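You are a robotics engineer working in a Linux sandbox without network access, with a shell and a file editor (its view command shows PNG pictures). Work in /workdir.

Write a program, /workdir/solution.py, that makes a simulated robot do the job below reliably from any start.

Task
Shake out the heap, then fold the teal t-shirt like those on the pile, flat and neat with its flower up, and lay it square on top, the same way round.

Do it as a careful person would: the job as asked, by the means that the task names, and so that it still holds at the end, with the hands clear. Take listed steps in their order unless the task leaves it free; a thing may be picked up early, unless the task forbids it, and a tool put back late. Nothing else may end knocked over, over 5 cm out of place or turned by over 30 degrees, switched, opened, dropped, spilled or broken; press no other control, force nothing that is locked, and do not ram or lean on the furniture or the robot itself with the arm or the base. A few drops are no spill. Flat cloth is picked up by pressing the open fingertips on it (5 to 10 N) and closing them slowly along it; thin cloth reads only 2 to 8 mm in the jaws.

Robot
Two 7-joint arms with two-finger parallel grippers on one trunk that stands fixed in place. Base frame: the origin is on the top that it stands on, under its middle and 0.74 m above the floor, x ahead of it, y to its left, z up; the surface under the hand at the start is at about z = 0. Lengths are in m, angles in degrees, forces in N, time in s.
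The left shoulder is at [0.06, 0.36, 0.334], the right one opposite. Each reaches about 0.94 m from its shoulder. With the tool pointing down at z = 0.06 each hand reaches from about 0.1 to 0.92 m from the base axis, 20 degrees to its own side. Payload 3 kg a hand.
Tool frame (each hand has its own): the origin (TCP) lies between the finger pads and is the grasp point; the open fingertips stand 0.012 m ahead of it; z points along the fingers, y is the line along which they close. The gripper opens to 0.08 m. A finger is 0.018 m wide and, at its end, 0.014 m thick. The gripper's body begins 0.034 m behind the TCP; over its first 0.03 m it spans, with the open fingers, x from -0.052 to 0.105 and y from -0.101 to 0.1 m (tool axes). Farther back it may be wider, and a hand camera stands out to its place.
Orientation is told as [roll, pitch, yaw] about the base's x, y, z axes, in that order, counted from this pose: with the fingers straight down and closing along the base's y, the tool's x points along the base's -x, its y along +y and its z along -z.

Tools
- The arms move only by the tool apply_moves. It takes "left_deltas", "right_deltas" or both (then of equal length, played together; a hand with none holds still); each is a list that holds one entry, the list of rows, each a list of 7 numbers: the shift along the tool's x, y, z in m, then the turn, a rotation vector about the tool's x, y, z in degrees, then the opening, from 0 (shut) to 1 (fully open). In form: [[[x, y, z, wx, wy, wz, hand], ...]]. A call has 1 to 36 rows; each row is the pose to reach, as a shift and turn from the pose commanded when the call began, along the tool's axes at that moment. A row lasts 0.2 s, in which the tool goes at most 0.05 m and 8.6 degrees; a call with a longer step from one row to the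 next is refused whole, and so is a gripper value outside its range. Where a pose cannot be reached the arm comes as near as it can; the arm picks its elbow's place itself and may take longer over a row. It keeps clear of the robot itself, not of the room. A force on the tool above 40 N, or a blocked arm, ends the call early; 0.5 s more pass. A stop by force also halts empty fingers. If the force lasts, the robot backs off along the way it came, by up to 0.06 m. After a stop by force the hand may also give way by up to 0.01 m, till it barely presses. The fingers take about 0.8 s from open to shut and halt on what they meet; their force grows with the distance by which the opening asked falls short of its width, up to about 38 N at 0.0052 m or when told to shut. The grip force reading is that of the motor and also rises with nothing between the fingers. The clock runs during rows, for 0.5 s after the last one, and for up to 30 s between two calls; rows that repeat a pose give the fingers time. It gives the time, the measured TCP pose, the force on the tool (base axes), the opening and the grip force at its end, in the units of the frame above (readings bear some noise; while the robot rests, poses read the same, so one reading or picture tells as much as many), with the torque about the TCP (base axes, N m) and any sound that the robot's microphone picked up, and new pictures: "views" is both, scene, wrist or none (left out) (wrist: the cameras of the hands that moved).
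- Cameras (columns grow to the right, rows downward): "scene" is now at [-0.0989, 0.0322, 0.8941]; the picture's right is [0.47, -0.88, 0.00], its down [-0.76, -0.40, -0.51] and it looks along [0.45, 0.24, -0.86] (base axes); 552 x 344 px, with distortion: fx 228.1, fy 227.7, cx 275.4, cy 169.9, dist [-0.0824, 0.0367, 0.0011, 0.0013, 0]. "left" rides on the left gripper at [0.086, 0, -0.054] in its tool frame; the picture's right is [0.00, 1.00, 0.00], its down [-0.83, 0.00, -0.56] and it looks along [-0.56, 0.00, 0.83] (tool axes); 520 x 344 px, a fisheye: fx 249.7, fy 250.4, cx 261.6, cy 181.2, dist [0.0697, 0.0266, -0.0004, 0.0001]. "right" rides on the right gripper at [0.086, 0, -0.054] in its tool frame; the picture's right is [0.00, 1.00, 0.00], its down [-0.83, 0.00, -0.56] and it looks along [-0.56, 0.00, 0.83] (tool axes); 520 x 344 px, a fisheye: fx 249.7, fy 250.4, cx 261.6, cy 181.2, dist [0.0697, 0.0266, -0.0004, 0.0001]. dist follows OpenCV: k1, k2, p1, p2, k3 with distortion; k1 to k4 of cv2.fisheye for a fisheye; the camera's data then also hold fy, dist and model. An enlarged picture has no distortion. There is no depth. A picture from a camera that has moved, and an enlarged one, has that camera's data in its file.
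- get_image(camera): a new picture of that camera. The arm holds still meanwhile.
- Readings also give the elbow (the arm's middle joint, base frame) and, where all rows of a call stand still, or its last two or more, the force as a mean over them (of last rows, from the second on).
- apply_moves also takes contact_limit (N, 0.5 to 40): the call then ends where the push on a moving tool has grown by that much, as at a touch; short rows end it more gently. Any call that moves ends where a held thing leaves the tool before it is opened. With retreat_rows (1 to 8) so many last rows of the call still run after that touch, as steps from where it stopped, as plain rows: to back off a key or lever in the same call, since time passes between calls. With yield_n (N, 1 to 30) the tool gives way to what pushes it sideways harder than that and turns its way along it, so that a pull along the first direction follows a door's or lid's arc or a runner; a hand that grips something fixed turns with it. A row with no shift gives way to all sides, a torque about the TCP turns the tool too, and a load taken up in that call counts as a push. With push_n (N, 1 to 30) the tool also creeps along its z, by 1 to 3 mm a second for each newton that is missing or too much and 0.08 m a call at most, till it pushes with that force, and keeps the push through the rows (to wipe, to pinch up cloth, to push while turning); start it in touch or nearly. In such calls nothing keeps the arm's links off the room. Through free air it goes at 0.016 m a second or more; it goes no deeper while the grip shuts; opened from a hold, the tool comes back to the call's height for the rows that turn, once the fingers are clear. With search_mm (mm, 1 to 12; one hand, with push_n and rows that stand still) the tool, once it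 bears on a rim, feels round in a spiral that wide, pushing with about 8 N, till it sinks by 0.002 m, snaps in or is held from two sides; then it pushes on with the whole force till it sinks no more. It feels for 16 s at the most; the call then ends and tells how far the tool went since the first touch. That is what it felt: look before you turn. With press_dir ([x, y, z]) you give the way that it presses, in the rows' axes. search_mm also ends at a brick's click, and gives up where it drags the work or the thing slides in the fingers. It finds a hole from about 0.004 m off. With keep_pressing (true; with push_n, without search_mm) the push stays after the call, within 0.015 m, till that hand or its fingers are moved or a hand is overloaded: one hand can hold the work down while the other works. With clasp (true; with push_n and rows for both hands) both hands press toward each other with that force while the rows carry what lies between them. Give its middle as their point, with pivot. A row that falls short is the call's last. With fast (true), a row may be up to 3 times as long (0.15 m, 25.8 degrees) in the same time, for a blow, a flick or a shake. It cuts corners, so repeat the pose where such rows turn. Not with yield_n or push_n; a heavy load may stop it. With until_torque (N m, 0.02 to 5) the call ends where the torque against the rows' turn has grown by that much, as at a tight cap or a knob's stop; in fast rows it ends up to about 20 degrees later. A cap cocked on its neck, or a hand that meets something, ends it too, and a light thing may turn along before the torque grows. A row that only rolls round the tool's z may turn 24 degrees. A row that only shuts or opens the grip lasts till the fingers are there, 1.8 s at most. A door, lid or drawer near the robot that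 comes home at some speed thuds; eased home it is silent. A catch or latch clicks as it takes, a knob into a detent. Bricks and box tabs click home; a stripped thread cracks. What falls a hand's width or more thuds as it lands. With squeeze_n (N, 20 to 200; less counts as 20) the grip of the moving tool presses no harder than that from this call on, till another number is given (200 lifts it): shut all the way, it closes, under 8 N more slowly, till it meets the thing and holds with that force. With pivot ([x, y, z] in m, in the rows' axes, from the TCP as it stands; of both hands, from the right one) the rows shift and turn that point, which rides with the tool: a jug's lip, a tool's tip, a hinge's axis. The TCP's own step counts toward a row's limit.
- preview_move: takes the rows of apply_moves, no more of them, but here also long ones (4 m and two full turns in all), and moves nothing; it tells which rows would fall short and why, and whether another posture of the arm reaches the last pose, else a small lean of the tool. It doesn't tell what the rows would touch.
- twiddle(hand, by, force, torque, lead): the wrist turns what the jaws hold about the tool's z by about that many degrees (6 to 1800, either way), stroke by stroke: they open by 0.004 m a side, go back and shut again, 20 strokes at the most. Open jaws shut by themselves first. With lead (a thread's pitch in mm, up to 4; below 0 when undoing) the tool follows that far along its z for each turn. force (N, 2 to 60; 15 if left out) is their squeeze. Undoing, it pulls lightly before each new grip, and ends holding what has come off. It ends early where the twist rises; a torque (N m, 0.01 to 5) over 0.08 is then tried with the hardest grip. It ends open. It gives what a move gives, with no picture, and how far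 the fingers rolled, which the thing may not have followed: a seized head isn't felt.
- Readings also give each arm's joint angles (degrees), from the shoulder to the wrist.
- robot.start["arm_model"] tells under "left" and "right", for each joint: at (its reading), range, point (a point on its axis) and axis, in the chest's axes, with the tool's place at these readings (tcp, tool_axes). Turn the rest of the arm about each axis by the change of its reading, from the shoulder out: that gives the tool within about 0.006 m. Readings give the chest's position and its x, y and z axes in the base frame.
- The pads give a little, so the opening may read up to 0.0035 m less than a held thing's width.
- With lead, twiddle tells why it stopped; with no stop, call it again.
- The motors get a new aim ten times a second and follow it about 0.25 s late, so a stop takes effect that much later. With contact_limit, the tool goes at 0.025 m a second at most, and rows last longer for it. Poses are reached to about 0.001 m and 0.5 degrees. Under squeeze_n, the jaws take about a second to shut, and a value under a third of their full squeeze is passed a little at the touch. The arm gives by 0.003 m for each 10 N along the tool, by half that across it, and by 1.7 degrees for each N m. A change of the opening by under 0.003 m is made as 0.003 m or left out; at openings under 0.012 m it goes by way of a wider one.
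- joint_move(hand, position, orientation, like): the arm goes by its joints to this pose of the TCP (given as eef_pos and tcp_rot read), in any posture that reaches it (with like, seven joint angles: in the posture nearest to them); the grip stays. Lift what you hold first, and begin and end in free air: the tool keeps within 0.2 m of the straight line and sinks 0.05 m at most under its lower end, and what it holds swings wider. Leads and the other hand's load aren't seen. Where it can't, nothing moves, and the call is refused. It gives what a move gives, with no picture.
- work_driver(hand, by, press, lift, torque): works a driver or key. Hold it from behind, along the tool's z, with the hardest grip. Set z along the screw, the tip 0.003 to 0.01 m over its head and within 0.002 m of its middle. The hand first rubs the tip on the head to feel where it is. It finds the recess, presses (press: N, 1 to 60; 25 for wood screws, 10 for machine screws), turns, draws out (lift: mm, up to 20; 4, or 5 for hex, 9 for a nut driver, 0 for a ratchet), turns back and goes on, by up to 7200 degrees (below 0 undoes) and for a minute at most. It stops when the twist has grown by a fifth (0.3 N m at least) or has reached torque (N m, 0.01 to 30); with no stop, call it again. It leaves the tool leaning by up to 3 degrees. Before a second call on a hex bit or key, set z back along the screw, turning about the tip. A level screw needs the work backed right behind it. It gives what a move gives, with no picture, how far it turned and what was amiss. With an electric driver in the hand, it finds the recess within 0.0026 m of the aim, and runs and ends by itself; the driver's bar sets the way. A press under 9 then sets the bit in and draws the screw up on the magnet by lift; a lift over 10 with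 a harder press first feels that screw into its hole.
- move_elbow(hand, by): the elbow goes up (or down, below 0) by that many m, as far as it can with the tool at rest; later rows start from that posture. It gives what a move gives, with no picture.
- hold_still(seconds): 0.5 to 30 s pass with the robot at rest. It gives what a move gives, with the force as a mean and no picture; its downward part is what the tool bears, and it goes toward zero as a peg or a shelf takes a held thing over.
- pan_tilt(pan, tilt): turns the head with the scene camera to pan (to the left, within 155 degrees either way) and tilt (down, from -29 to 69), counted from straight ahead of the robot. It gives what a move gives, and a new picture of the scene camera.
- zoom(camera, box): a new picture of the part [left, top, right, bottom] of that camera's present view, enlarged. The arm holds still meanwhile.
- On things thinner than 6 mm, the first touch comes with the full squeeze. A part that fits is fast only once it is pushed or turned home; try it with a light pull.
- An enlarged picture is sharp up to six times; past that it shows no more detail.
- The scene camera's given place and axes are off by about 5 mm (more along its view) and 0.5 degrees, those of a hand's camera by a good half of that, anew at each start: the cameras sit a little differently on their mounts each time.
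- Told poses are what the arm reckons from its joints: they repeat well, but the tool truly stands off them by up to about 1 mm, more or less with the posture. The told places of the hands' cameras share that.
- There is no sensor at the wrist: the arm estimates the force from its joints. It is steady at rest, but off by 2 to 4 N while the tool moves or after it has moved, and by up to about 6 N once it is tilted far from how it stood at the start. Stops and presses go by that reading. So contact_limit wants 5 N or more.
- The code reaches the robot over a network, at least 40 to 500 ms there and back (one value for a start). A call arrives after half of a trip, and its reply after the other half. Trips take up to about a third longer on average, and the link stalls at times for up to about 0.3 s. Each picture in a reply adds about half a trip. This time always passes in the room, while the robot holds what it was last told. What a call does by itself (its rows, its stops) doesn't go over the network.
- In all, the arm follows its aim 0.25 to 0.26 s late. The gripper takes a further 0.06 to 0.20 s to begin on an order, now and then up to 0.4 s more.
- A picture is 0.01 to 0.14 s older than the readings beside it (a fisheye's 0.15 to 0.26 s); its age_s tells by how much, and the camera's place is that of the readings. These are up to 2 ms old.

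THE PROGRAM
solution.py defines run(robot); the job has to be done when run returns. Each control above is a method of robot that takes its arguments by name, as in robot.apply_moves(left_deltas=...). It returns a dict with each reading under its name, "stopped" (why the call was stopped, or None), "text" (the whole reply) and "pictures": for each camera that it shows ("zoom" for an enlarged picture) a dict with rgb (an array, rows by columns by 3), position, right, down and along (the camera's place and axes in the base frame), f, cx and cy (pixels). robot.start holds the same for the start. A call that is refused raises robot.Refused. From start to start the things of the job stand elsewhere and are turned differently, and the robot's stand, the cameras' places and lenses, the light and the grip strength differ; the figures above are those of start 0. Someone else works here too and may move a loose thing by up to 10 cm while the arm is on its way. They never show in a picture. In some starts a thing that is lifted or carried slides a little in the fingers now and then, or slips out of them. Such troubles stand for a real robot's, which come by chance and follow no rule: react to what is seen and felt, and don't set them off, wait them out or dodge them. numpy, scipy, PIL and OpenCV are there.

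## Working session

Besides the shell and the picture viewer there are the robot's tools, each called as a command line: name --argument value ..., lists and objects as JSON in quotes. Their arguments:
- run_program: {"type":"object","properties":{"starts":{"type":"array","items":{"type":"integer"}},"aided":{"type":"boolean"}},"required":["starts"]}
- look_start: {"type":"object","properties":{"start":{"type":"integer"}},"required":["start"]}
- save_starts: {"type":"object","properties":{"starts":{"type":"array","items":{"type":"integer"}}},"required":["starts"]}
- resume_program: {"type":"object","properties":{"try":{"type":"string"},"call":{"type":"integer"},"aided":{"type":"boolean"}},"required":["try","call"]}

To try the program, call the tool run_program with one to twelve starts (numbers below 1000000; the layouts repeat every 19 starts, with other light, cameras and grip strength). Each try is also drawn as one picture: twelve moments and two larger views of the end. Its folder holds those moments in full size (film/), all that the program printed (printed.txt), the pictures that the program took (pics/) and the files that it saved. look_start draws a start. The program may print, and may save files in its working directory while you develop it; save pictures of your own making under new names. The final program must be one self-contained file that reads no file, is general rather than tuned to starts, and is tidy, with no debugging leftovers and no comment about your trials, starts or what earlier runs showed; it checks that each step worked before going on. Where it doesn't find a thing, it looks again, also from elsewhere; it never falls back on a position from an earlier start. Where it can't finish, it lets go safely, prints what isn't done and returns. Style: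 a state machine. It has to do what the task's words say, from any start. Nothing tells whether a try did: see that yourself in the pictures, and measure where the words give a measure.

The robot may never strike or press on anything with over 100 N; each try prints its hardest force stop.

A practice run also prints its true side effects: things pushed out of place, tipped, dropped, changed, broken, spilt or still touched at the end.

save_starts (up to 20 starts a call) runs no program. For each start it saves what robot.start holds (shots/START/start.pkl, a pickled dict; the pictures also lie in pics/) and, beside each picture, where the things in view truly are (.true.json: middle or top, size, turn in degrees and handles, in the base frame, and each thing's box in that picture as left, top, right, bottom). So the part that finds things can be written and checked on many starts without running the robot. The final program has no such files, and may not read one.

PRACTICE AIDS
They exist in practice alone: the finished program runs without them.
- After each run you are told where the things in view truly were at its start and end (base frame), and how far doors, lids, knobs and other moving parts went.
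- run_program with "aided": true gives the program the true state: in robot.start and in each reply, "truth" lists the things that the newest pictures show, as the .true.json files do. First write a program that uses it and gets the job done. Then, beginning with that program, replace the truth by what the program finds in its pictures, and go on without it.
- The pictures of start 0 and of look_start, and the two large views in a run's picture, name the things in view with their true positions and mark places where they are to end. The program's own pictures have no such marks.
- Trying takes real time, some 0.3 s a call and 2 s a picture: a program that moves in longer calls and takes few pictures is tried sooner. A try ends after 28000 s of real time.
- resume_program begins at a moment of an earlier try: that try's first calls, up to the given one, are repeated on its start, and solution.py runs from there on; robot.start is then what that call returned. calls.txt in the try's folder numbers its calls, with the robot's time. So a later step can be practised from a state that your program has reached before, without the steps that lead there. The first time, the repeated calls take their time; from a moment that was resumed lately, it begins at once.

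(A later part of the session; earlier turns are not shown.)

```bash
cd /workdir; cat src/p2.py
```

```text
# ---------------------------------------------------------------- the arms and the room

# Balls round an upright arm: link, then ahead of its base, toward the other arm, up, and radius.
HULL = np.array([
    (0, 0, 0, 0.05, 0.09), (0, 0, 0, 0.15, 0.07), (1, 0, 0, 0.24, 0.06), (1, 0, -0.07, 0.334, 0.062),
    (2, 0, 0.07, 0.334, 0.062), (2, 0, 0, 0.45, 0.06), (2, 0, 0, 0.52, 0.06), (3, 0, 0, 0.58, 0.058),
    (3, 0.082, 0.055, 0.65, 0.058), (4, 0.082, -0.055, 0.65, 0.058), (4, 0, 0, 0.73, 0.06),
    (5, 0, 0, 0.81, 0.058), (5, 0, 0.045, 0.86, 0.05), (5, 0, 0.08, 0.91, 0.035), (5, 0, 0.09, 0.97, 0.035),
    (5, 0, 0.075, 1.034, 0.052), (6, 0, 0, 1.034, 0.05), (6, -0.088, 0, 0.995, 0.05),
    (6, -0.088, 0, 1.05, 0.05), (7, -0.088, 0, 1.11, 0.047), (7, -0.088, 0.075, 1.175, 0.031),
    (7, -0.088, -0.075, 1.175, 0.031), (7, -0.088, 0.028, 1.173, 0.033), (7, -0.088, -0.028, 1.173, 0.033),
    (7, -0.002, 0, 1.18, 0.025), (7, 0.008, 0, 1.191, 0.009)]
    + [(7, -0.088 + x, y, 1.191, 0.009) for x in (-0.017, 0.017) for y in (-0.092, 0.092)])
LINK, RADIUS = HULL[:, 0].astype(int), HULL[:, 4]
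TRUNK, WRIST = LINK <= 2, HULL[:, 3] > 0.95
MAST = np.array([(0.04, 0, 0.0, 0.045)] + [(-0.02 - 0.1 * z, 0, z, 0.035) for z in np.arange(0.05, 0.9, 0.08)])


def gap(a, radii_a, b, radii_b):
    """The least room between two sets of balls."""
    distance = np.linalg.norm(a[..., :, None, :] - b[..., None, :, :], axis=-1)
    return (distance - radii_a[:, None] - radii_b).min((-2, -1))


def crowding(room, plenty):
    """The cost of having less room than plenty; having none is out of the question."""
    return np.where(room < 0, math.inf, 600 * np.maximum(plenty - room, 0))


class Arm:
    """A kinematic model of one arm that works on many postures at once."""

    def __init__(self, start, hand):
        model = start["arm_model"][hand]
        chest, axes = np.array(start["chest position"]), np.array(start["chest axes"])
        self.zero = np.array(model["at"], float)
        self.low, self.high = np.array(model["range"], float).T
        self.points = chest + np.array(model["point"]) @ axes
        self.spins = np.array([unit(a) for a in np.array(model["axis"]) @ axes])
        self.cross = [np.cross(np.eye(3), a) for a in self.spins]
        self.tcp, self.tool = chest + np.array(model["tcp"]) @ axes, (np.array(model["tool_axes"]) @ axes).T
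        self.shoulder, self.side = self.points[0, :2], SIDE[hand]
        turns, shifts = self.links(np.zeros((1, 7)))
        upright = HULL[:, 1:4] * [1, -self.side, 1] + at(self.shoulder, 0.0)
        self.hull = np.einsum("bji,bj->bi", turns[0, LINK], upright - shifts[0, LINK])

    def links(self, q):
        angles = np.radians(q - self.zero)[..., None, None]
        turns, shifts = [np.tile(np.eye(3), (len(q), 1, 1))], [np.zeros((len(q), 3))]
        for i, k in enumerate(self.cross):
            pivot = turns[-1] @ self.points[i] + shifts[-1]
            turns.append(turns[-1] @ (np.eye(3) + np.sin(angles[:, i]) * k + (1 - np.cos(angles[:, i])) * (k @ k)))
            shifts.append(pivot - turns[-1] @ self.points[i])
        return np.stack(turns, 1), np.stack(shifts, 1)

    def tool_at(self, q):
        turns, shifts = self.links(q)
        return list(zip(turns[:, 7] @ self.tcp + shifts[:, 7], turns[:, 7] @ self.tool))

    def upright(self, place, axes):
        """The posture with the elbow on top that reaches a pose."""
        azimuth = -self.side * angle_of(place[:2] - self.shoulder)
        return self.solve(np.array([[azimuth, -25.0, 0.0, 140.0, 0.0, 65.0, azimuth]]), place[None], axes[None], 20)[0][0]

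    def balls(self, q):
        turns, shifts = self.links(q)
        return np.einsum("nbij,bj->nbi", turns[:, LINK], self.hull) + shifts[:, LINK]

    def solve(self, q, places, axes, rounds=5):
        """The postures nearest to q that reach the poses, and by how much they fall short."""
        for left in range(rounds, -1, -1):
            turns, shifts = self.links(q)
            tcp = turns[:, 7] @ self.tcp + shifts[:, 7]
            twist = Rotation.from_matrix(axes @ (turns[:, 7] @ self.tool).transpose(0, 2, 1)).as_rotvec()
            error = np.hstack([places - tcp, 0.3 * twist])
            if left == 0 or np.abs(error).max() < 0.001:
                return q, np.linalg.norm(error, axis=1)
            spins = np.einsum("nkij,kj->nki", turns[:, :7], self.spins)
            pivots = np.einsum("nkij,kj->nki", turns[:, :7], self.points) + shifts[:, :7]
            jacobian = np.concatenate([np.cross(spins, tcp[:, None] - pivots), 0.3 * spins], -1)
            for _ in range(2):
                square = jacobian.transpose(0, 2, 1) @ jacobian + 1e-4 * np.eye(6)
                step = np.degrees(jacobian @ np.linalg.solve(square, error[..., None]))[..., 0]
                jacobian[((q <= self.low + 1) & (step < 0)) | ((q >= self.high - 1) & (step > 0))] = 0
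            step *= np.minimum(1, 20 / (np.abs(step).max(1, keepdims=True) + 1e-9))
            q = np.clip(q + step, self.low + 1, self.high - 1)


@dataclass
class Room:
    """What the arms have to keep off: walls at the far and the left edge, a sill, the top, the pile.

    Until they are measured, the walls are taken to stand as near as the home poses allow.
    """

    far: float = 0.6
    left: float = 0.54
    pile: Frame = None
    pile_top: float = 0.0

    def bounds(self):
        return Frame(np.array([-0.12, self.left - 0.8]), AHEAD[:2], self.far + 0.12, 1.6)

    def to_walls(self, balls):
        x, y, z = np.moveaxis(balls, -1, 0)
        sill = np.hypot(np.maximum(self.far - 0.055 - x, 0), np.maximum(np.abs(z - 0.171) - 0.016, 0))
        return (np.minimum(np.minimum(self.far - x, self.left - y), sill) - RADIUS).min(-1)

    def to_ground(self, balls):
        room = balls[..., 2]
        if self.pile:
            room = np.minimum(room, np.hypot(self.pile.outside(balls), np.maximum(room - self.pile_top, 0)))
        return (room - RADIUS)[..., ~TRUNK].min(-1)


class Rig:
    """The two arms: tracks their poses, vets ways for them and turns those into rows.

    A way is a list of (place, axes, opening) in the base frame, where None or a missing entry
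    keeps the value before; the hands pass the points of their ways in step.
    """

    def __init__(self, robot):
        self.robot = robot
        self.now = robot.start
        self.room = Room()
        self.arms = {h: Arm(robot.start, h) for h in HANDS}
        self.pose = {h: self.measured(h) for h in HANDS}
        self.grip = {h: 1.0 if self.width(h) > 0.015 else 0.0 for h in HANDS}

    def measured(self, hand):
        rotation = Rotation.from_euler("xyz", self.now[hand + "_tcp_rot"], degrees=True).as_matrix()
        return np.array(self.now[hand + "_eef_pos"], float), rotation @ TOOL_DOWN

    def place(self, hand):
        return self.pose[hand][0].copy()

    def axes(self, hand):
        return self.pose[hand][1]

    def joints(self, hand):
        return np.array(self.now[hand + "_joint angles"], float)

    def width(self, hand):
        return self.now[hand + "_gripper_width"]

    def holds(self, hand):
        return self.grip[hand] == 0.0 and self.width(hand) > 0.0008

    def call(self, tool, **options):
        try:
            reply = getattr(self.robot, tool)(**options)
        except self.robot.Refused as refusal:
            raise Trouble(f"{tool} was refused ({refusal})") from refusal
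        if "left_eef_pos" in reply:
            self.now = reply
        return reply

    def picture(self, camera):
        return self.call("get_image", camera=camera)["pictures"][camera]

    def head_view(self, pan, tilt):
        return self.call("pan_tilt", pan=float(pan), tilt=float(tilt))["pictures"]["scene"]

    def close_view(self):
        return self.call("zoom", camera="scene", box=[76, 0, 476, 280])["pictures"]["zoom"]

    def knots(self, hand, way, count):
        knots = [(*self.pose[hand], self.grip[hand])]
        for point in list(way) + [()] * (count - len(way)):
            knots.append(tuple(o if n is None else n for o, n in zip(knots[-1], (*point, None, None, None))))
        return knots

    def rehearse(self, offers):
        """For each hand and each of its ways: the hull along it, the room that it has, and its strain."""
        count = max(len(way) for ways in offers.values() for way in ways)
        tracks, steps = {}, np.ones(count)
        for hand in HANDS:
            knots = [self.knots(hand, way, count) for way in offers.get(hand, [[]])]
            places, axes = (np.array([[k[i] for k in way] for way in knots], float) for i in (0, 1))
            spins = Rotation.from_matrix((axes[:, :-1].swapaxes(2, 3) @ axes[:, 1:]).reshape(-1, 3, 3))
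            spins = spins.as_rotvec().reshape(len(knots), count, 3)
            tracks[hand] = places, axes, spins
            steps = np.max([steps, np.linalg.norm(np.diff(places, axis=1), axis=2).max(0) / 0.06,
                            np.linalg.norm(spins, axis=2).max(0) / 0.35], 0)
        results = {}
        for hand, (places, axes, spins) in tracks.items():
            arm, q = self.arms[hand], np.tile(self.joints(hand), (len(places), 1))
            postures, misses = [q], []
            for i, n in enumerate(np.ceil(steps).astype(int)):
                for s in np.arange(1, n + 1) / n:
                    q, miss = arm.solve(q, (1 - s) * places[:, i] + s * places[:, i + 1],
                                        axes[:, i] @ Rotation.from_rotvec(s * spins[:, i]).as_matrix())
                    postures.append(q)
                    misses.append(miss)
            q = np.stack(postures, 1)
            balls = arm.balls(q.reshape(-1, 7)).reshape(len(q), -1, len(HULL), 3)
            rooms = np.array([self.room.to_walls(balls) - 0.015,
                              gap(balls[:, :, WRIST], RADIUS[WRIST], balls[:, :, TRUNK], RADIUS[TRUNK]) - 0.02,
                              gap(balls[:, :, WRIST], RADIUS[WRIST], MAST[:, :3], MAST[:, 3]) - 0.01,
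                              3 * self.room.to_ground(balls) - 0.015])
            lacking = np.minimum(rooms[..., :1] - 0.002, 0)
            travel = np.minimum(q - arm.low, arm.high - q)[:, 1:].min((1, 2))
            whirl, wrist = np.abs(np.diff(q, axis=1)).max((1, 2)), q[:, 1:, 5].min(1)
            strain = (2 * np.maximum(12 - travel, 0) + np.maximum(whirl - 30, 0) + 0.25 * np.maximum(15 - wrist, 0) ** 2
                      + crowding(0.05 - 15 * np.max(misses, 0), 0.02))
            results[hand] = balls, (rooms - lacking)[..., 1:].min((0, 2)), strain
        return results

    def choose(self, offers, most_strain=math.inf):
        """Of the (cost, way) offered for each hand, the cheapest ways that leave room; None if there are none."""
        results = self.rehearse({h: [way for _, way in o] for h, o in offers.items()})
        picks, costs, hulls = [], [], []
        for hand, (balls, room, strain) in results.items():
            cost = np.zeros(1)
            if hand in offers:
                cost = np.array([c for c, _ in offers[hand]]) + strain + crowding(room, 0.02)
                cost[strain > most_strain] = math.inf
            picks.append([i for i in np.argsort(cost)[:120] if cost[i] < math.inf])
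            costs.append(cost[picks[-1]])
            hulls.append(balls[picks[-1]])
        if not all(picks):
            return None
        left, right = hulls
        wanted = min(0.022, gap(left[0, 0], RADIUS, right[0, 0], RADIUS) - 0.004)
        costs, extra, seen = costs[0][:, None] + costs[1], 0.0, set()
        while (costs + extra).min() < math.inf:
            i, j = np.unravel_index(np.argmin(costs + extra), costs.shape)
            moment = 1 + np.argmin(gap(left[i, 1:], RADIUS, right[j, 1:], RADIUS))
            if moment in seen:
                return {h: offers[h][pick[k]][1] for h, pick, k in zip(HANDS, picks, (i, j)) if h in offers}
            seen.add(moment)
            rooms = np.array([gap(hull, RADIUS, right[:, moment], RADIUS) for hull in left[:, moment]])
            extra = np.maximum(extra, crowding(rooms - wanted, 0.033))
        return None

    def safe(self, ways):
        results = self.rehearse({h: [way] for h, way in ways.items()})
        between = gap(results["left"][0][0], RADIUS, results["right"][0][0], RADIUS)
        return between.min() > min(0.012, between[0] - 0.006) and all(results[h][1][0] > -0.015 for h in ways)

    def rows(self, ways, speed, ease):
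        """The poses along the ways, one for each row, with gentler ends for a greater ease."""
        count = max(len(way) for way in ways.values())
        knots = {h: self.knots(h, way, count) for h, way in ways.items()}
        spins = {h: [Rotation.from_matrix(a[1].T @ b[1]).as_rotvec() for a, b in zip(k, k[1:])] for h, k in knots.items()}
        times = np.cumsum([0.0] + [
            max(max(0.2, np.linalg.norm(np.subtract(k[i + 1][0], k[i][0])) / (0.2 * speed),
                    np.linalg.norm(spins[h][i]) / (0.2 * max(0.72, 2.9 * speed))) for h, k in knots.items())
            for i in range(count)])
        steps = math.ceil(times[-1])
        paths = {h: [] for h in ways}
        for t in np.cumsum(np.convolve(np.full(steps, times[-1] / steps), np.full(ease, 1 / ease))):
            i = min(int(np.searchsorted(times, t, "right")) - 1, count - 1)
            s = min(1.0, (t - times[i]) / (times[i + 1] - times[i]))
            for h, k in knots.items():
                paths[h].append((np.add(k[i][0], s * np.subtract(k[i + 1][0], k[i][0])),
                                 k[i][1] @ Rotation.from_rotvec(s * spins[h][i]).as_matrix(), k[i + 1][2]))
        return paths

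    def play(self, paths, **options):
        """Runs equally long lists of poses, one a row, and checks that the hands arrive with their loads."""
        loaded = [h for h, path in paths.items() if self.holds(h) and path[-1][2] == 0.0]
        for first in range(0, len(next(iter(paths.values()))), 36):
            parts = {h: path[first:first + 36] for h, path in paths.items()}
            rows = {}
            for hand, part in parts.items():
                p0, r0 = self.pose[hand]
                rows[hand + "_deltas"] = [[
                    [*map(float, r0.T @ (p - p0)), *map(float, Rotation.from_matrix(r0.T @ r).as_rotvec(degrees=True)),
                     float(opening)] for p, r, opening in part]]
            stopped = self.call("apply_moves", **rows, **options)["stopped"]
            pressed, astray = "push_n" in options, []
            for hand, part in parts.items():
                p, r, self.grip[hand] = part[-1]
                off = np.linalg.norm(self.measured(hand)[0] - p)
                self.pose[hand] = self.measured(hand) if stopped or pressed or off > 0.008 else (p, r)
                if off > 0.03 and not pressed:
                    astray.append(hand)
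            if stopped:
                raise Trouble(f"a move was stopped ({stopped})")
            if astray:
                raise Trouble(f"the {astray[0]} hand did not get to its place")
            if not all(self.holds(h) for h in loaded):
                raise Trouble("the shirt slipped out of the fingers")

    def move(self, ways, speed=0.245, ease=2, rest=0, **options):
        if not self.safe(ways):
            raise Trouble("there is no room for a move")
        if speed > 0.245:
            options["fast"] = True
        self.play({h: p + p[-1:] * rest for h, p in self.rows(ways, speed, ease).items()}, **options)

    def set_jaws(self, hands, opening):
        self.play({h: [(*self.pose[h], opening / JAW)] for h in hands})

    def clear_swing(self, hand, goal):
        """Whether an arm has room to go by its joints to a posture."""
        postures = np.linspace(self.joints(hand), goal, 16)
        balls, other = self.arms[hand].balls(postures), self.arms[OTHER[hand]].balls(self.joints(OTHER[hand])[None])
        rooms = np.array([self.room.to_walls(balls) - 0.015, self.room.to_ground(balls) - 0.01,
                          gap(balls, RADIUS, other, RADIUS) - 0.025, [p[2] - 0.12 for p, _ in self.arms[hand].tool_at(postures)]])
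        return bool((rooms > np.minimum(rooms[:, :1] - 0.002, 0)).all())

    def swing(self, hand, place, axes):
        """Brings an arm by its joints to the upright posture for a pose, if there is room; tells whether it is there."""
        goal = self.arms[hand].upright(place, axes)
        if np.abs(goal - self.joints(hand)).max() < 15 and np.linalg.norm(place - self.place(hand)) < 0.01:
            return True
        if not self.clear_swing(hand, goal):
            return False
        angles = Rotation.from_matrix(axes @ TOOL_DOWN).as_euler("xyz", degrees=True)
        self.call("joint_move", hand=hand, position=place.tolist(), orientation=angles.tolist(), like=goal.tolist())
        self.pose[hand] = self.measured(hand)
        return True

    def raise_elbows(self, hands, beyond=12):
        """Brings wandered elbows back to the top with the tools at rest; tells whether any was moved."""
        raised = False
        for hand in hands:
            goal = self.arms[hand].upright(*self.pose[hand])
            if np.abs(goal - self.joints(hand)).max() > beyond and self.clear_swing(hand, goal):
                self.call("move_elbow", hand=hand, by=0.3)
                raised = True
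        return raised
```

```bash
cd /workdir; sed -n 1,400p src/p3.py
```

```text
# ---------------------------------------------------------------- ways for the cloth

def laying_curve(first, last, depth):
    """Places for a held edge that set the hanging cloth's low end down at first and draw it out to last."""
    shares = ((0.0, 1.08), (0.02, 1.0), (0.125, 0.84), (0.45, 0.51), (0.775, 0.19), (1.0, 0.0))
    return [at(first + along * (last - first), 0.025 + high * (depth - 0.025)) for along, high in shares]


def flap_arc(start, end):
    """Places for a held edge that turn a flap over from start to end."""
    top = 0.35 * np.linalg.norm(end - start)
    return [at(start + (0.5 - 0.5 * math.cos(math.pi * s)) * (end - start),
               0.014 + 0.011 * s + top * abs(math.sin(math.pi * s)) ** 0.8) for s in (0.15, 0.3, 0.5, 0.7, 0.85, 1.0)]


def towing_track(packet, goal, u, v, posts):
    """A cost, and the (place, spin) for the point u, v of a packet that draw it to the goal, clear of the posts.

    A flat thing that is drawn by one point follows like a trailer: a point behind its middle does not slide sideways.
    """
    lever = math.hypot(u - packet.length / 2, v)
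    drawbar = lever + (packet.length ** 2 + packet.width ** 2) / (12 * lever)
    grips = [f.point(u, v) for f in (packet, goal)]
    first, last = (unit(grip - f.middle()) for grip, f in zip(grips, (packet, goal)))
    a, b = grips[0] - drawbar * first, grips[1] - drawbar * last
    s, far, tracks = np.linspace(0, 1, 13)[:, None], np.linalg.norm(b - a), []
    for lead, trail in itertools.product((0.2, 0.3, 0.4, 0.5), repeat=2):
        knots = np.array([a, a + lead * far * first, b - trail * far * last, b])
        axles = np.hstack([(1 - s) ** 3, 3 * s * (1 - s) ** 2, 3 * s * s * (1 - s), s ** 3]) @ knots
        bars = np.array([unit(d) for d in np.hstack([(1 - s) ** 2, 2 * s * (1 - s), s * s]) @ np.diff(knots, axis=0)])
        places = axles + drawbar * bars
        spins = [wrap(angle_of(bar) - angle_of(first)) for bar in bars]
        steering = max(abs(wrap(angle_of(step) - angle_of(bar)))
                       for step, bar in zip(np.diff(places, axis=0), bars[1:] + bars[:-1]))
        room = min(packet.moved(grips[0], place, spin).outside(posts).min() for place, spin in zip(places, spins))
        tracks.append((steering + 1000 * max(0.0, 0.095 - room), list(zip(places, spins))[1:]))
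    return min(tracks, key=lambda track: track[0])


# ---------------------------------------------------------------- the job

_BITE = {1.0: 0.010, -1.0: 0.004}
BODY_LENGTH = 0.44
SLEEVE_SPAN = 0.41
PACKET_HEIGHT = 0.02
EASY = 10.0
LEANS = [np.zeros(2)] + [size * heading(way) for size in (12, 24) for way in range(0, 360, 45)]
ALL_YAWS = range(-150, 181, 30)


class Missed(Trouble):
    """A pinch came up empty; the shirt lies as it did."""


class Job:
    """The state machine: each state does one step, checks it and returns the next state."""

    def __init__(self, robot):
        self.rig = Rig(robot)
        self.room = self.rig.room
        self.middle = self.reach = 0.0
        self.holder = self.grips = None
        self.passes = self.spreads = self.tows = 0
        self.shirt = self.patch = self.packet = self.flower = None
        self.sides_left, self.face_up = [], False

    def run(self):
        state, troubles, misses = self.survey, 0, 0
        while state:
            try:
                state, misses = state(), 0
            except Trouble as trouble:
                print(f"{state.__name__}: {trouble}")
                troubles += 1
                if troubles > 12:
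                    return self.give_up()
                misses += 1
                if not isinstance(trouble, Missed) or misses > 2:
                    state = self.recover
        print("The shirt lies folded on the pile.")

    # ------------------------------------------------------------ ways and looks

    def home(self, hand):
        return np.array([0.42, 0.34 + 0.3 * self.middle if hand == "left" else self.middle - 0.36, 0.36]), down()

    @staticmethod
    def backed_off(place, axes):
        return place - 0.07 * axes[:, 2], axes

    def lean(self, hand, place):
        """How the wrist has to lean at a place: out near the shoulder, and back near the far edge."""
        out = place[:2] - self.rig.arms[hand].shoulder
        lean = unit(out) * np.interp(np.linalg.norm(out), [0.15, 0.2, 0.27, 0.34, 0.72, 0.86], [42, 33, 18, 0, 0, -22])
        return lean - np.interp(self.room.far - place[0], [0.05, 0.21], [32, 0]) * AHEAD[:2]

    def best(self, offers, purpose):
        ways = self.rig.choose(offers)
        if ways is None and self.rig.raise_elbows(offers):
            ways = self.rig.choose(offers)
        if ways is None:
            raise Trouble(f"there is no room to {purpose}")
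        return ways

    def ways_home(self, hand):
        """Offers of ways to the home pose: first clear of the spot, then straight or as the joints would go."""
        arm, (place, axes), home = self.rig.arms[hand], self.rig.pose[hand], self.home(hand)
        rise = 0.05 * UP * (place[2] < 0.13)
        out = at(unit(place[:2] - arm.shoulder), 0.0)
        shares = np.array([0.25, 0.5, 0.75])
        offers = []
        for shift, righted in itertools.product((
                0 * UP, 0.1 * UP, -0.1 * AHEAD, 0.12 * UP - 0.08 * AHEAD, 0.08 * (UP + out), 0.25 * UP, 0.12 * SIDE[hand] * ACROSS,
                0.12 * (SIDE[hand] * ACROSS - AHEAD), 0.15 * (UP + out)), (0.0, 0.7)[:1 + (-0.97 < axes[2, 2] < -0.6)]):
            clear = place + rise + shift, blend(axes, down(yaw_of(axes)), righted)
            joints = arm.solve(self.rig.joints(hand)[None], clear[0][None], clear[1][None], 20)[0][0]
            swing = arm.tool_at(np.outer(1 - shares, joints) + np.outer(shares, arm.upright(*home)))
            straight = [(clear[0] + s * (home[0] - clear[0]), blend(clear[1], home[1], s)) for s in shares]
            mixed = [(p, r) for (p, _), (_, r) in zip(straight, swing)]
            offers += [(cost + 100 * np.linalg.norm(shift), [clear, *way, (*home, 1.0)])
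                       for cost, way in ((0, straight), (3, mixed), (6, swing))]
        return offers

    def park(self, hands=HANDS):
        """Brings the hands home: together along easy ways if there are such, else one by one and by their joints."""
        rig = self.rig
        away = [h for h in hands if np.linalg.norm(rig.place(h) - self.home(h)[0]) > 0.01]
        together = away and rig.choose({h: self.ways_home(h) for h in away}, EASY)
        if together:
            rig.move(together, speed=0.4)
        for hand in sorted(away, key=lambda h: not rig.clear_swing(h, rig.arms[h].upright(*self.home(h)))):
            for points in (1, 2, 3, 5):
                if rig.swing(hand, *self.home(hand)):
                    break
                offers = [(cost, way[:points]) for cost, way in self.ways_home(hand)]
                rig.move(self.best({hand: offers}, "bring a hand home"), speed=0.4)
        if shut := [h for h in away if rig.grip[h] < 1.0]:
            rig.set_jaws(shut, JAW)

    def overhead(self, spot, height, yaws=(90, -90)):
        """A hand camera's picture of a spot from above, after which that hand goes home."""
        rig = self.rig
        for hand in sorted(HANDS, key=lambda h: abs(np.linalg.norm(spot[:2] - rig.arms[h].shoulder) - 0.45)):
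            offers = []
            for yaw, tilt in itertools.product(yaws, (22, 10, 34, 46, -2)):
                axes = down(yaw, tilt)
                sight = axes @ turn(ACROSS, -22)[:, 2]
                place = spot + sight * height / sight[2] - axes @ HAND_CAMERA
                offers.append((abs(tilt - 22) + 0.02 * abs(yaw + 45 * SIDE[hand]), [(place, axes, 1.0), self.home(hand)]))
            way = rig.choose({hand: offers})
            if way:
                rig.move({hand: way[hand][:1]}, speed=0.4, rest=1)
                pic = rig.picture(hand)
                self.park([hand])
                return pic
        raise Trouble("there is no room to look from above")

    def look_at_shirt(self, spot, height=0.52, yaws=(90, -90), z=0.006):
        """The shirt as it lies on the free top, about a spot."""
        for _ in range(2):
            found = patches(self.overhead(at(spot, 0.0), height, yaws), z, self.room.bounds(), self.room.pile)
            if found and found[0].whole:
                return found[0]
            spot, height = found[0].centre if found else spot, height + 0.06
        raise Trouble("the shirt is not to be seen")

    def look_at_folded(self, spot, within=0.25):
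        """The folded shirt that lies on top near a spot, and the picture's patch of it; None if there is none."""
        for height in (0.34, 0.44):
            for patch in patches(self.overhead(spot, height, ALL_YAWS), spot[2], self.room.bounds()):
                if np.linalg.norm(patch.centre - spot[:2]) < within and as_folded(patch):
                    return as_folded(patch), patch
        return None

    def seen(self, spot):
        """The newest picture's patch of the shirt if nothing has been done to it since, or else a new one."""
        patch, self.patch = self.patch or self.look_at_shirt(spot), None
        return patch

    # ------------------------------------------------------------ pinching and laying

    def pinch_offer(self, cost, spot, axes, onward, floor=0.0):
        """An offer of a way down to a pinch, on by some places or poses, and back off."""
        low = at(spot, floor + tip_height(axes)), axes
        way = [self.backed_off(*low), low] + [point if isinstance(point, tuple) else (point, axes) for point in onward]
        return cost, way + [self.backed_off(*way[-1])]

    @staticmethod
    def attitudes(yaws, tilts=(0, 10, -10, 20, -20, 30, 40)):
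        """(cost, axes) for each (cost, yaw), tilted as need be."""
        return [(cost + 0.5 * abs(tilt), down(yaw, tilt)) for (cost, yaw), tilt in itertools.product(yaws, tilts)]

    @staticmethod
    def yaws_across(direction, skews=(0, 12, -12, 24, -24)):
        """(cost, yaw) for jaws that close along a direction, either way round."""
        return [(abs(skew), wrap(angle_of(direction) + flip + skew)) for flip in (90, -90) for skew in skews]

    def scoops(self, out, roll):
        """(cost, axes) for jaws that close over an edge that faces the way out, with the outer finger lower."""
        return [(cost, turn(at(left_of(out), 0.0), roll) @ axes)
                for cost, axes in self.attitudes(self.yaws_across(out, [0]), (0, 15, -15, 30, 45))]

    def pinch(self, ways, opening, inward=None, thickness=0.008):
        """Presses the open fingertips on the cloth at each way's second point and closes them slowly along it.

        At an edge the hand follows the closing jaws inward, so that the outer finger scoops the edge up.
        """
        rig, share = self.rig, opening / JAW
        starts = {h: (p + thickness * r[:, 2] / r[2, 2], r) for h, (_, (p, r), *_) in ways.items()}
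        rig.move({h: [(*way[0], share)] for h, way in ways.items()}, speed=0.4)
        rig.move({h: [start] for h, start in starts.items()}, speed=0.2)
        paths = {}
        for hand, (place, axes) in starts.items():
            shift = 0.001 * axes[:, 0]
            if inward is not None:
                shift = 0.012 * at(unit(axes[:2, 1] * (axes[:2, 1] @ inward)), 0.0)
            closing = [(place + shift * min(1, k / 4) + 0.0003 * (k % 2) * axes[:, 0], axes, max(0.0, share * (1 - k / 4)))
                       for k in range(1, 7)]
            paths[hand] = [(place, axes, share)] * 6 + closing
        rig.play(paths, push_n=7)
        if not all(rig.holds(h) for h in ways):
            self.let_go(list(ways))
            raise Missed("a pinch came up empty")

    def let_go(self, hands, opening=0.028, sweep=None):
        """Opens the jaws, brushes the freed edge on by the step sweep, and draws the hands back."""
        rig = self.rig
        if any(rig.grip[h] != opening / JAW for h in hands):
            rig.set_jaws(hands, opening)
        ends = {h: rig.place(h) + (0.0 if sweep is None else at(sweep, 0.0)) for h in hands}
        rig.move({h: [(end,), self.backed_off(end, rig.axes(h))] for h, end in ends.items()}, speed=0.2)
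        self.park(hands)

    def laying(self, apart, depth, first, last, lift=(), spin=0.0):
        """The hands' ways to hang the cloth over first and to lay it out to last.

        They go there by the places in lift and turn by spin; apart is the step from the right hand to the left.
        """
        self.rig.raise_elbows(HANDS, 25)
        for stretch in (1.0, 0.8, 0.6):
            offers = {h: [] for h in HANDS}
            for hand, twist, extra in itertools.product(HANDS, (0, 25, -25, 50, -50, 80, -80), LEANS):
                aside, held = SIDE[hand] * apart / 2, self.rig.axes(hand)
                way = [(p, leaning(yaw_of(held) + spin + twist, self.lean(hand, p) + extra))
                       for p in laying_curve(last + stretch * (first - last) + aside, last + aside, depth)]
                place, axes = way.pop()
                way.append((at(place, max(place[2], tip_height(axes, 0.04) + 0.008)), axes))
                way[:0] = [(p[hand], blend(held, way[0][1], k / len(lift))) for k, p in enumerate(lift)]
                cost = 0.3 * abs(twist) + 0.5 * np.linalg.norm(extra) + max(0.0, -extra @ unit(aside))
                offers[hand].append((cost, way + [(at(place, tip_height(axes) + 0.003),), self.backed_off(*way[-1])]))
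            if ways := self.rig.choose(offers):
                return {h: w[:len(lift) + 1] for h, w in ways.items()}, {h: w[len(lift) + 1:-2] for h, w in ways.items()}
        raise Trouble("there is no room to lay the shirt out")

    def lay(self, ways, smooth=False):
        """Lays the cloth out and lets go; to smooth it, the jaws first stroke its pleats outward as they open."""
        rig = self.rig
        rig.move(ways, speed=0.2, ease=3)
        self.grips, self.face_up = {h: rig.place(h)[:2] for h in HANDS}, False
        if smooth:
            strokes = {h: unit(self.grips[h] - self.grips[OTHER[h]]) for h in HANDS}
            rig.play({h: [(at(self.grips[h] + 0.6 * opening * strokes[h], tip_height(rig.axes(h), opening) + 0.003),
                           rig.axes(h), opening / JAW) for opening in (0.0, 0.0, 0.0, 0.014, 0.022, 0.03, 0.03)] for h in HANDS})
        self.let_go(HANDS, 0.03 if smooth else 0.04)

    def shake(self, hands):
        rig = self.rig
        rises = (-0.08, -0.08, 0.0, 0.0, -0.08, -0.08, 0.0, 0.0)
        rig.play({h: [(rig.place(h) + rise * UP, rig.axes(h), 0.0) for rise in rises] for h in hands}, fast=True)

    def on_axis(self, x, span=0.0):
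        """The spot x ahead in the middle of the free top, with room beside the pile for hands that are a span apart."""
        return np.array([x, min(self.middle, self.room.pile.corners()[:, 1].min() - 0.05 - span / 2)])

    @staticmethod
    def pair(centre, apart, z):
        return {h: at(centre + SIDE[h] * apart / 2, z) for h in HANDS}

    # ------------------------------------------------------------ states: finding things

    def survey(self):
        """Measures the top's edges and finds the pile."""
        rig, room = self.rig, self.room
        self.park()
        views = []
        for pan, tilt in ((45, 58), (0, 62), (25, 45), (-35, 62), (70, 62)):
            views.append(rig.head_view(pan, tilt))
            far, left = table_edges(views)
            if left and len(views) > 1:
                break
        else:
            raise Trouble("the edges of the top are not to be seen")
        room.far, room.left = far, left
        seen = [p for pic in views for p in patches(pic, 0.04, room.bounds())]
        seen.sort(key=lambda p: (as_folded(p) is None, -p.centre[1]))
        spots = [p.centre for p in seen if as_folded(p)][:1]
        if not spots and left > 0.65:
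            spots.append(np.array([0.2, 0.55]))
        for spot in spots + [p.centre for p in seen] + [np.array([0.45, y]) for y in np.arange(-0.4, left - 0.15, 0.3)]:
            if self.measure_pile(spot):
                return self.grab
        raise Trouble("the pile is not to be seen")

    def measure_pile(self, spot):
        """Finds the pile near a spot, and its height from two views of the flower."""
        room = self.room
        found = self.look_at_folded(at(spot, room.pile_top or 0.04), 0.13 if room.pile else 0.25)
        if found and not room.pile_top:
            top = self.flower_height(found[1])
            if top is None:
                return False
            room.pile_top = top
            found = self.look_at_folded(at(found[1].centre, top))
        if found:
            room.pile = found[0]
            self.middle = min(0.0, room.pile.corners()[:, 1].min() - 0.215)
        return bool(found)

    def flower_height(self, patch):
        first = patch.pic
        out = unit(patch.centre - first["position"][:2] + 0.03 * AHEAD[:2])
        for shift in (0.13 * AHEAD[:2], -0.13 * out, 0.13 * left_of(out), -0.13 * left_of(out)):
            second = self.look_at_folded(at(patch.centre + shift, patch.z))
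            if second and np.linalg.norm(second[1].pic["position"] - first["position"]) > 0.08:
                views = patch, second[1]
                origins = [p.pic["position"] for p in views]
                point, miss = crossing(origins, [unit(at(p.flower(), p.z) - o) for p, o in zip(views, origins)])
                if miss < 0.008 and 0.005 < point[2] < 0.15:
                    return point[2]
        return None

    def find_shirt(self):
        """Where to take hold of the loose shirt, and the height of what it lies on."""
        room = self.room
        for pan, tilt in ((0, 62), (45, 58), (-40, 62)):
            found = patches(self.rig.head_view(pan, tilt), 0.03, room.bounds(), room.pile)
            if found and found[0].area > 0.005:
                break
        for spot in [p.centre for p in found[:1]] + [room.pile.middle(), self.on_axis(0.4)]:
            found = patches(self.overhead(at(spot, 0.03), 0.42, ALL_YAWS), 0.03, room.bounds(), room.pile)
            if found and found[0].area > 0.003:
                return found[0].thickest(), 0.0
        return room.pile.middle(), room.pile_top

    # ------------------------------------------------------------ states: shaking out

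    def hang_place(self, z):
        return at(self.on_axis(min(0.45, self.room.far - 0.29)), z)

    def grab(self):
        """Takes the heap by its top, or else pinches the shirt wherever it lies."""
        rig = self.rig
        self.park()
        spot, floor = self.find_shirt()
        attitudes = self.attitudes([(0.1 * abs(yaw), yaw) for yaw in ALL_YAWS])
        for hand in sorted(HANDS, key=lambda h: abs(np.linalg.norm(spot - rig.arms[h].shoulder) - 0.52)):
            offers = [(cost, [(at(spot, 0.2), axes), (at(spot, floor + 0.02 + tip_height(axes)),), (at(spot, 0.3),),
                              self.home(hand)]) for cost, axes in attitudes]
            ways = rig.choose({hand: offers})
            if ways:
                break
        else:
            raise Trouble("the shirt lies out of reach")
        above = ways[hand][0]
        rig.move({hand: [above]}, speed=0.4, rest=1)
        found = patches(rig.picture(hand), floor + 0.04, self.room.bounds(), None if floor else self.room.pile)
        if not any(p.covers(spot[None])[0] for p in found):
            raise Missed("the shirt is no longer under the hand")
        if self.holder is None:
            rig.move({hand: [(at(spot, floor + 0.055),)]})
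            rig.set_jaws([hand], 0.0)
        if not rig.holds(hand):
            self.pinch({hand: self.pinch_offer(0, spot, above[1], [], floor)[1]}, 0.05, thickness=0.015)
        self.holder = hand
        return self.hang

    def hang(self):
        """Lifts what one hand holds over the free top and shakes it."""
        rig, hand = self.rig, self.holder
        (place, axes), top = rig.pose[hand], self.hang_place(0.66)
        offers = []
        for yaw, out, lean in itertools.product(range(-90, 91, 30), (0.0, 0.06), (0, 25, 50)):
            up = at(place + out * AHEAD, max(place[2], 0.3))
            via = at((up + top) / 2 + (0.03 + out) * AHEAD, max(place[2], 0.5))
            last = leaning(yaw, lean * unit(rig.arms[hand].shoulder - top[:2]))
            offers.append((0.1 * abs(wrap(yaw - yaw_of(axes))) + 0.2 * abs(yaw + 45 * SIDE[hand]) + 100 * out + 0.3 * lean,
                           [(up,), (via, blend(axes, last, 0.5)), (top, last)]))
        rig.move(self.best({hand: offers}, "lift the shirt"), speed=0.35, ease=4)
        self.shake([hand])
        rig.head_view(angle_of(top + 0.1 * AHEAD), 50)
        self.passes = self.spreads = 0
        return self.take_lowest

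    def take_lowest(self):
        """The free hand takes the lowest tip of the hanging shirt."""
        rig, hand = self.rig, OTHER[self.holder]
        grip, scene = rig.place(self.holder), rig.close_view()
        outline = hanging_outline(scene, grip)
```

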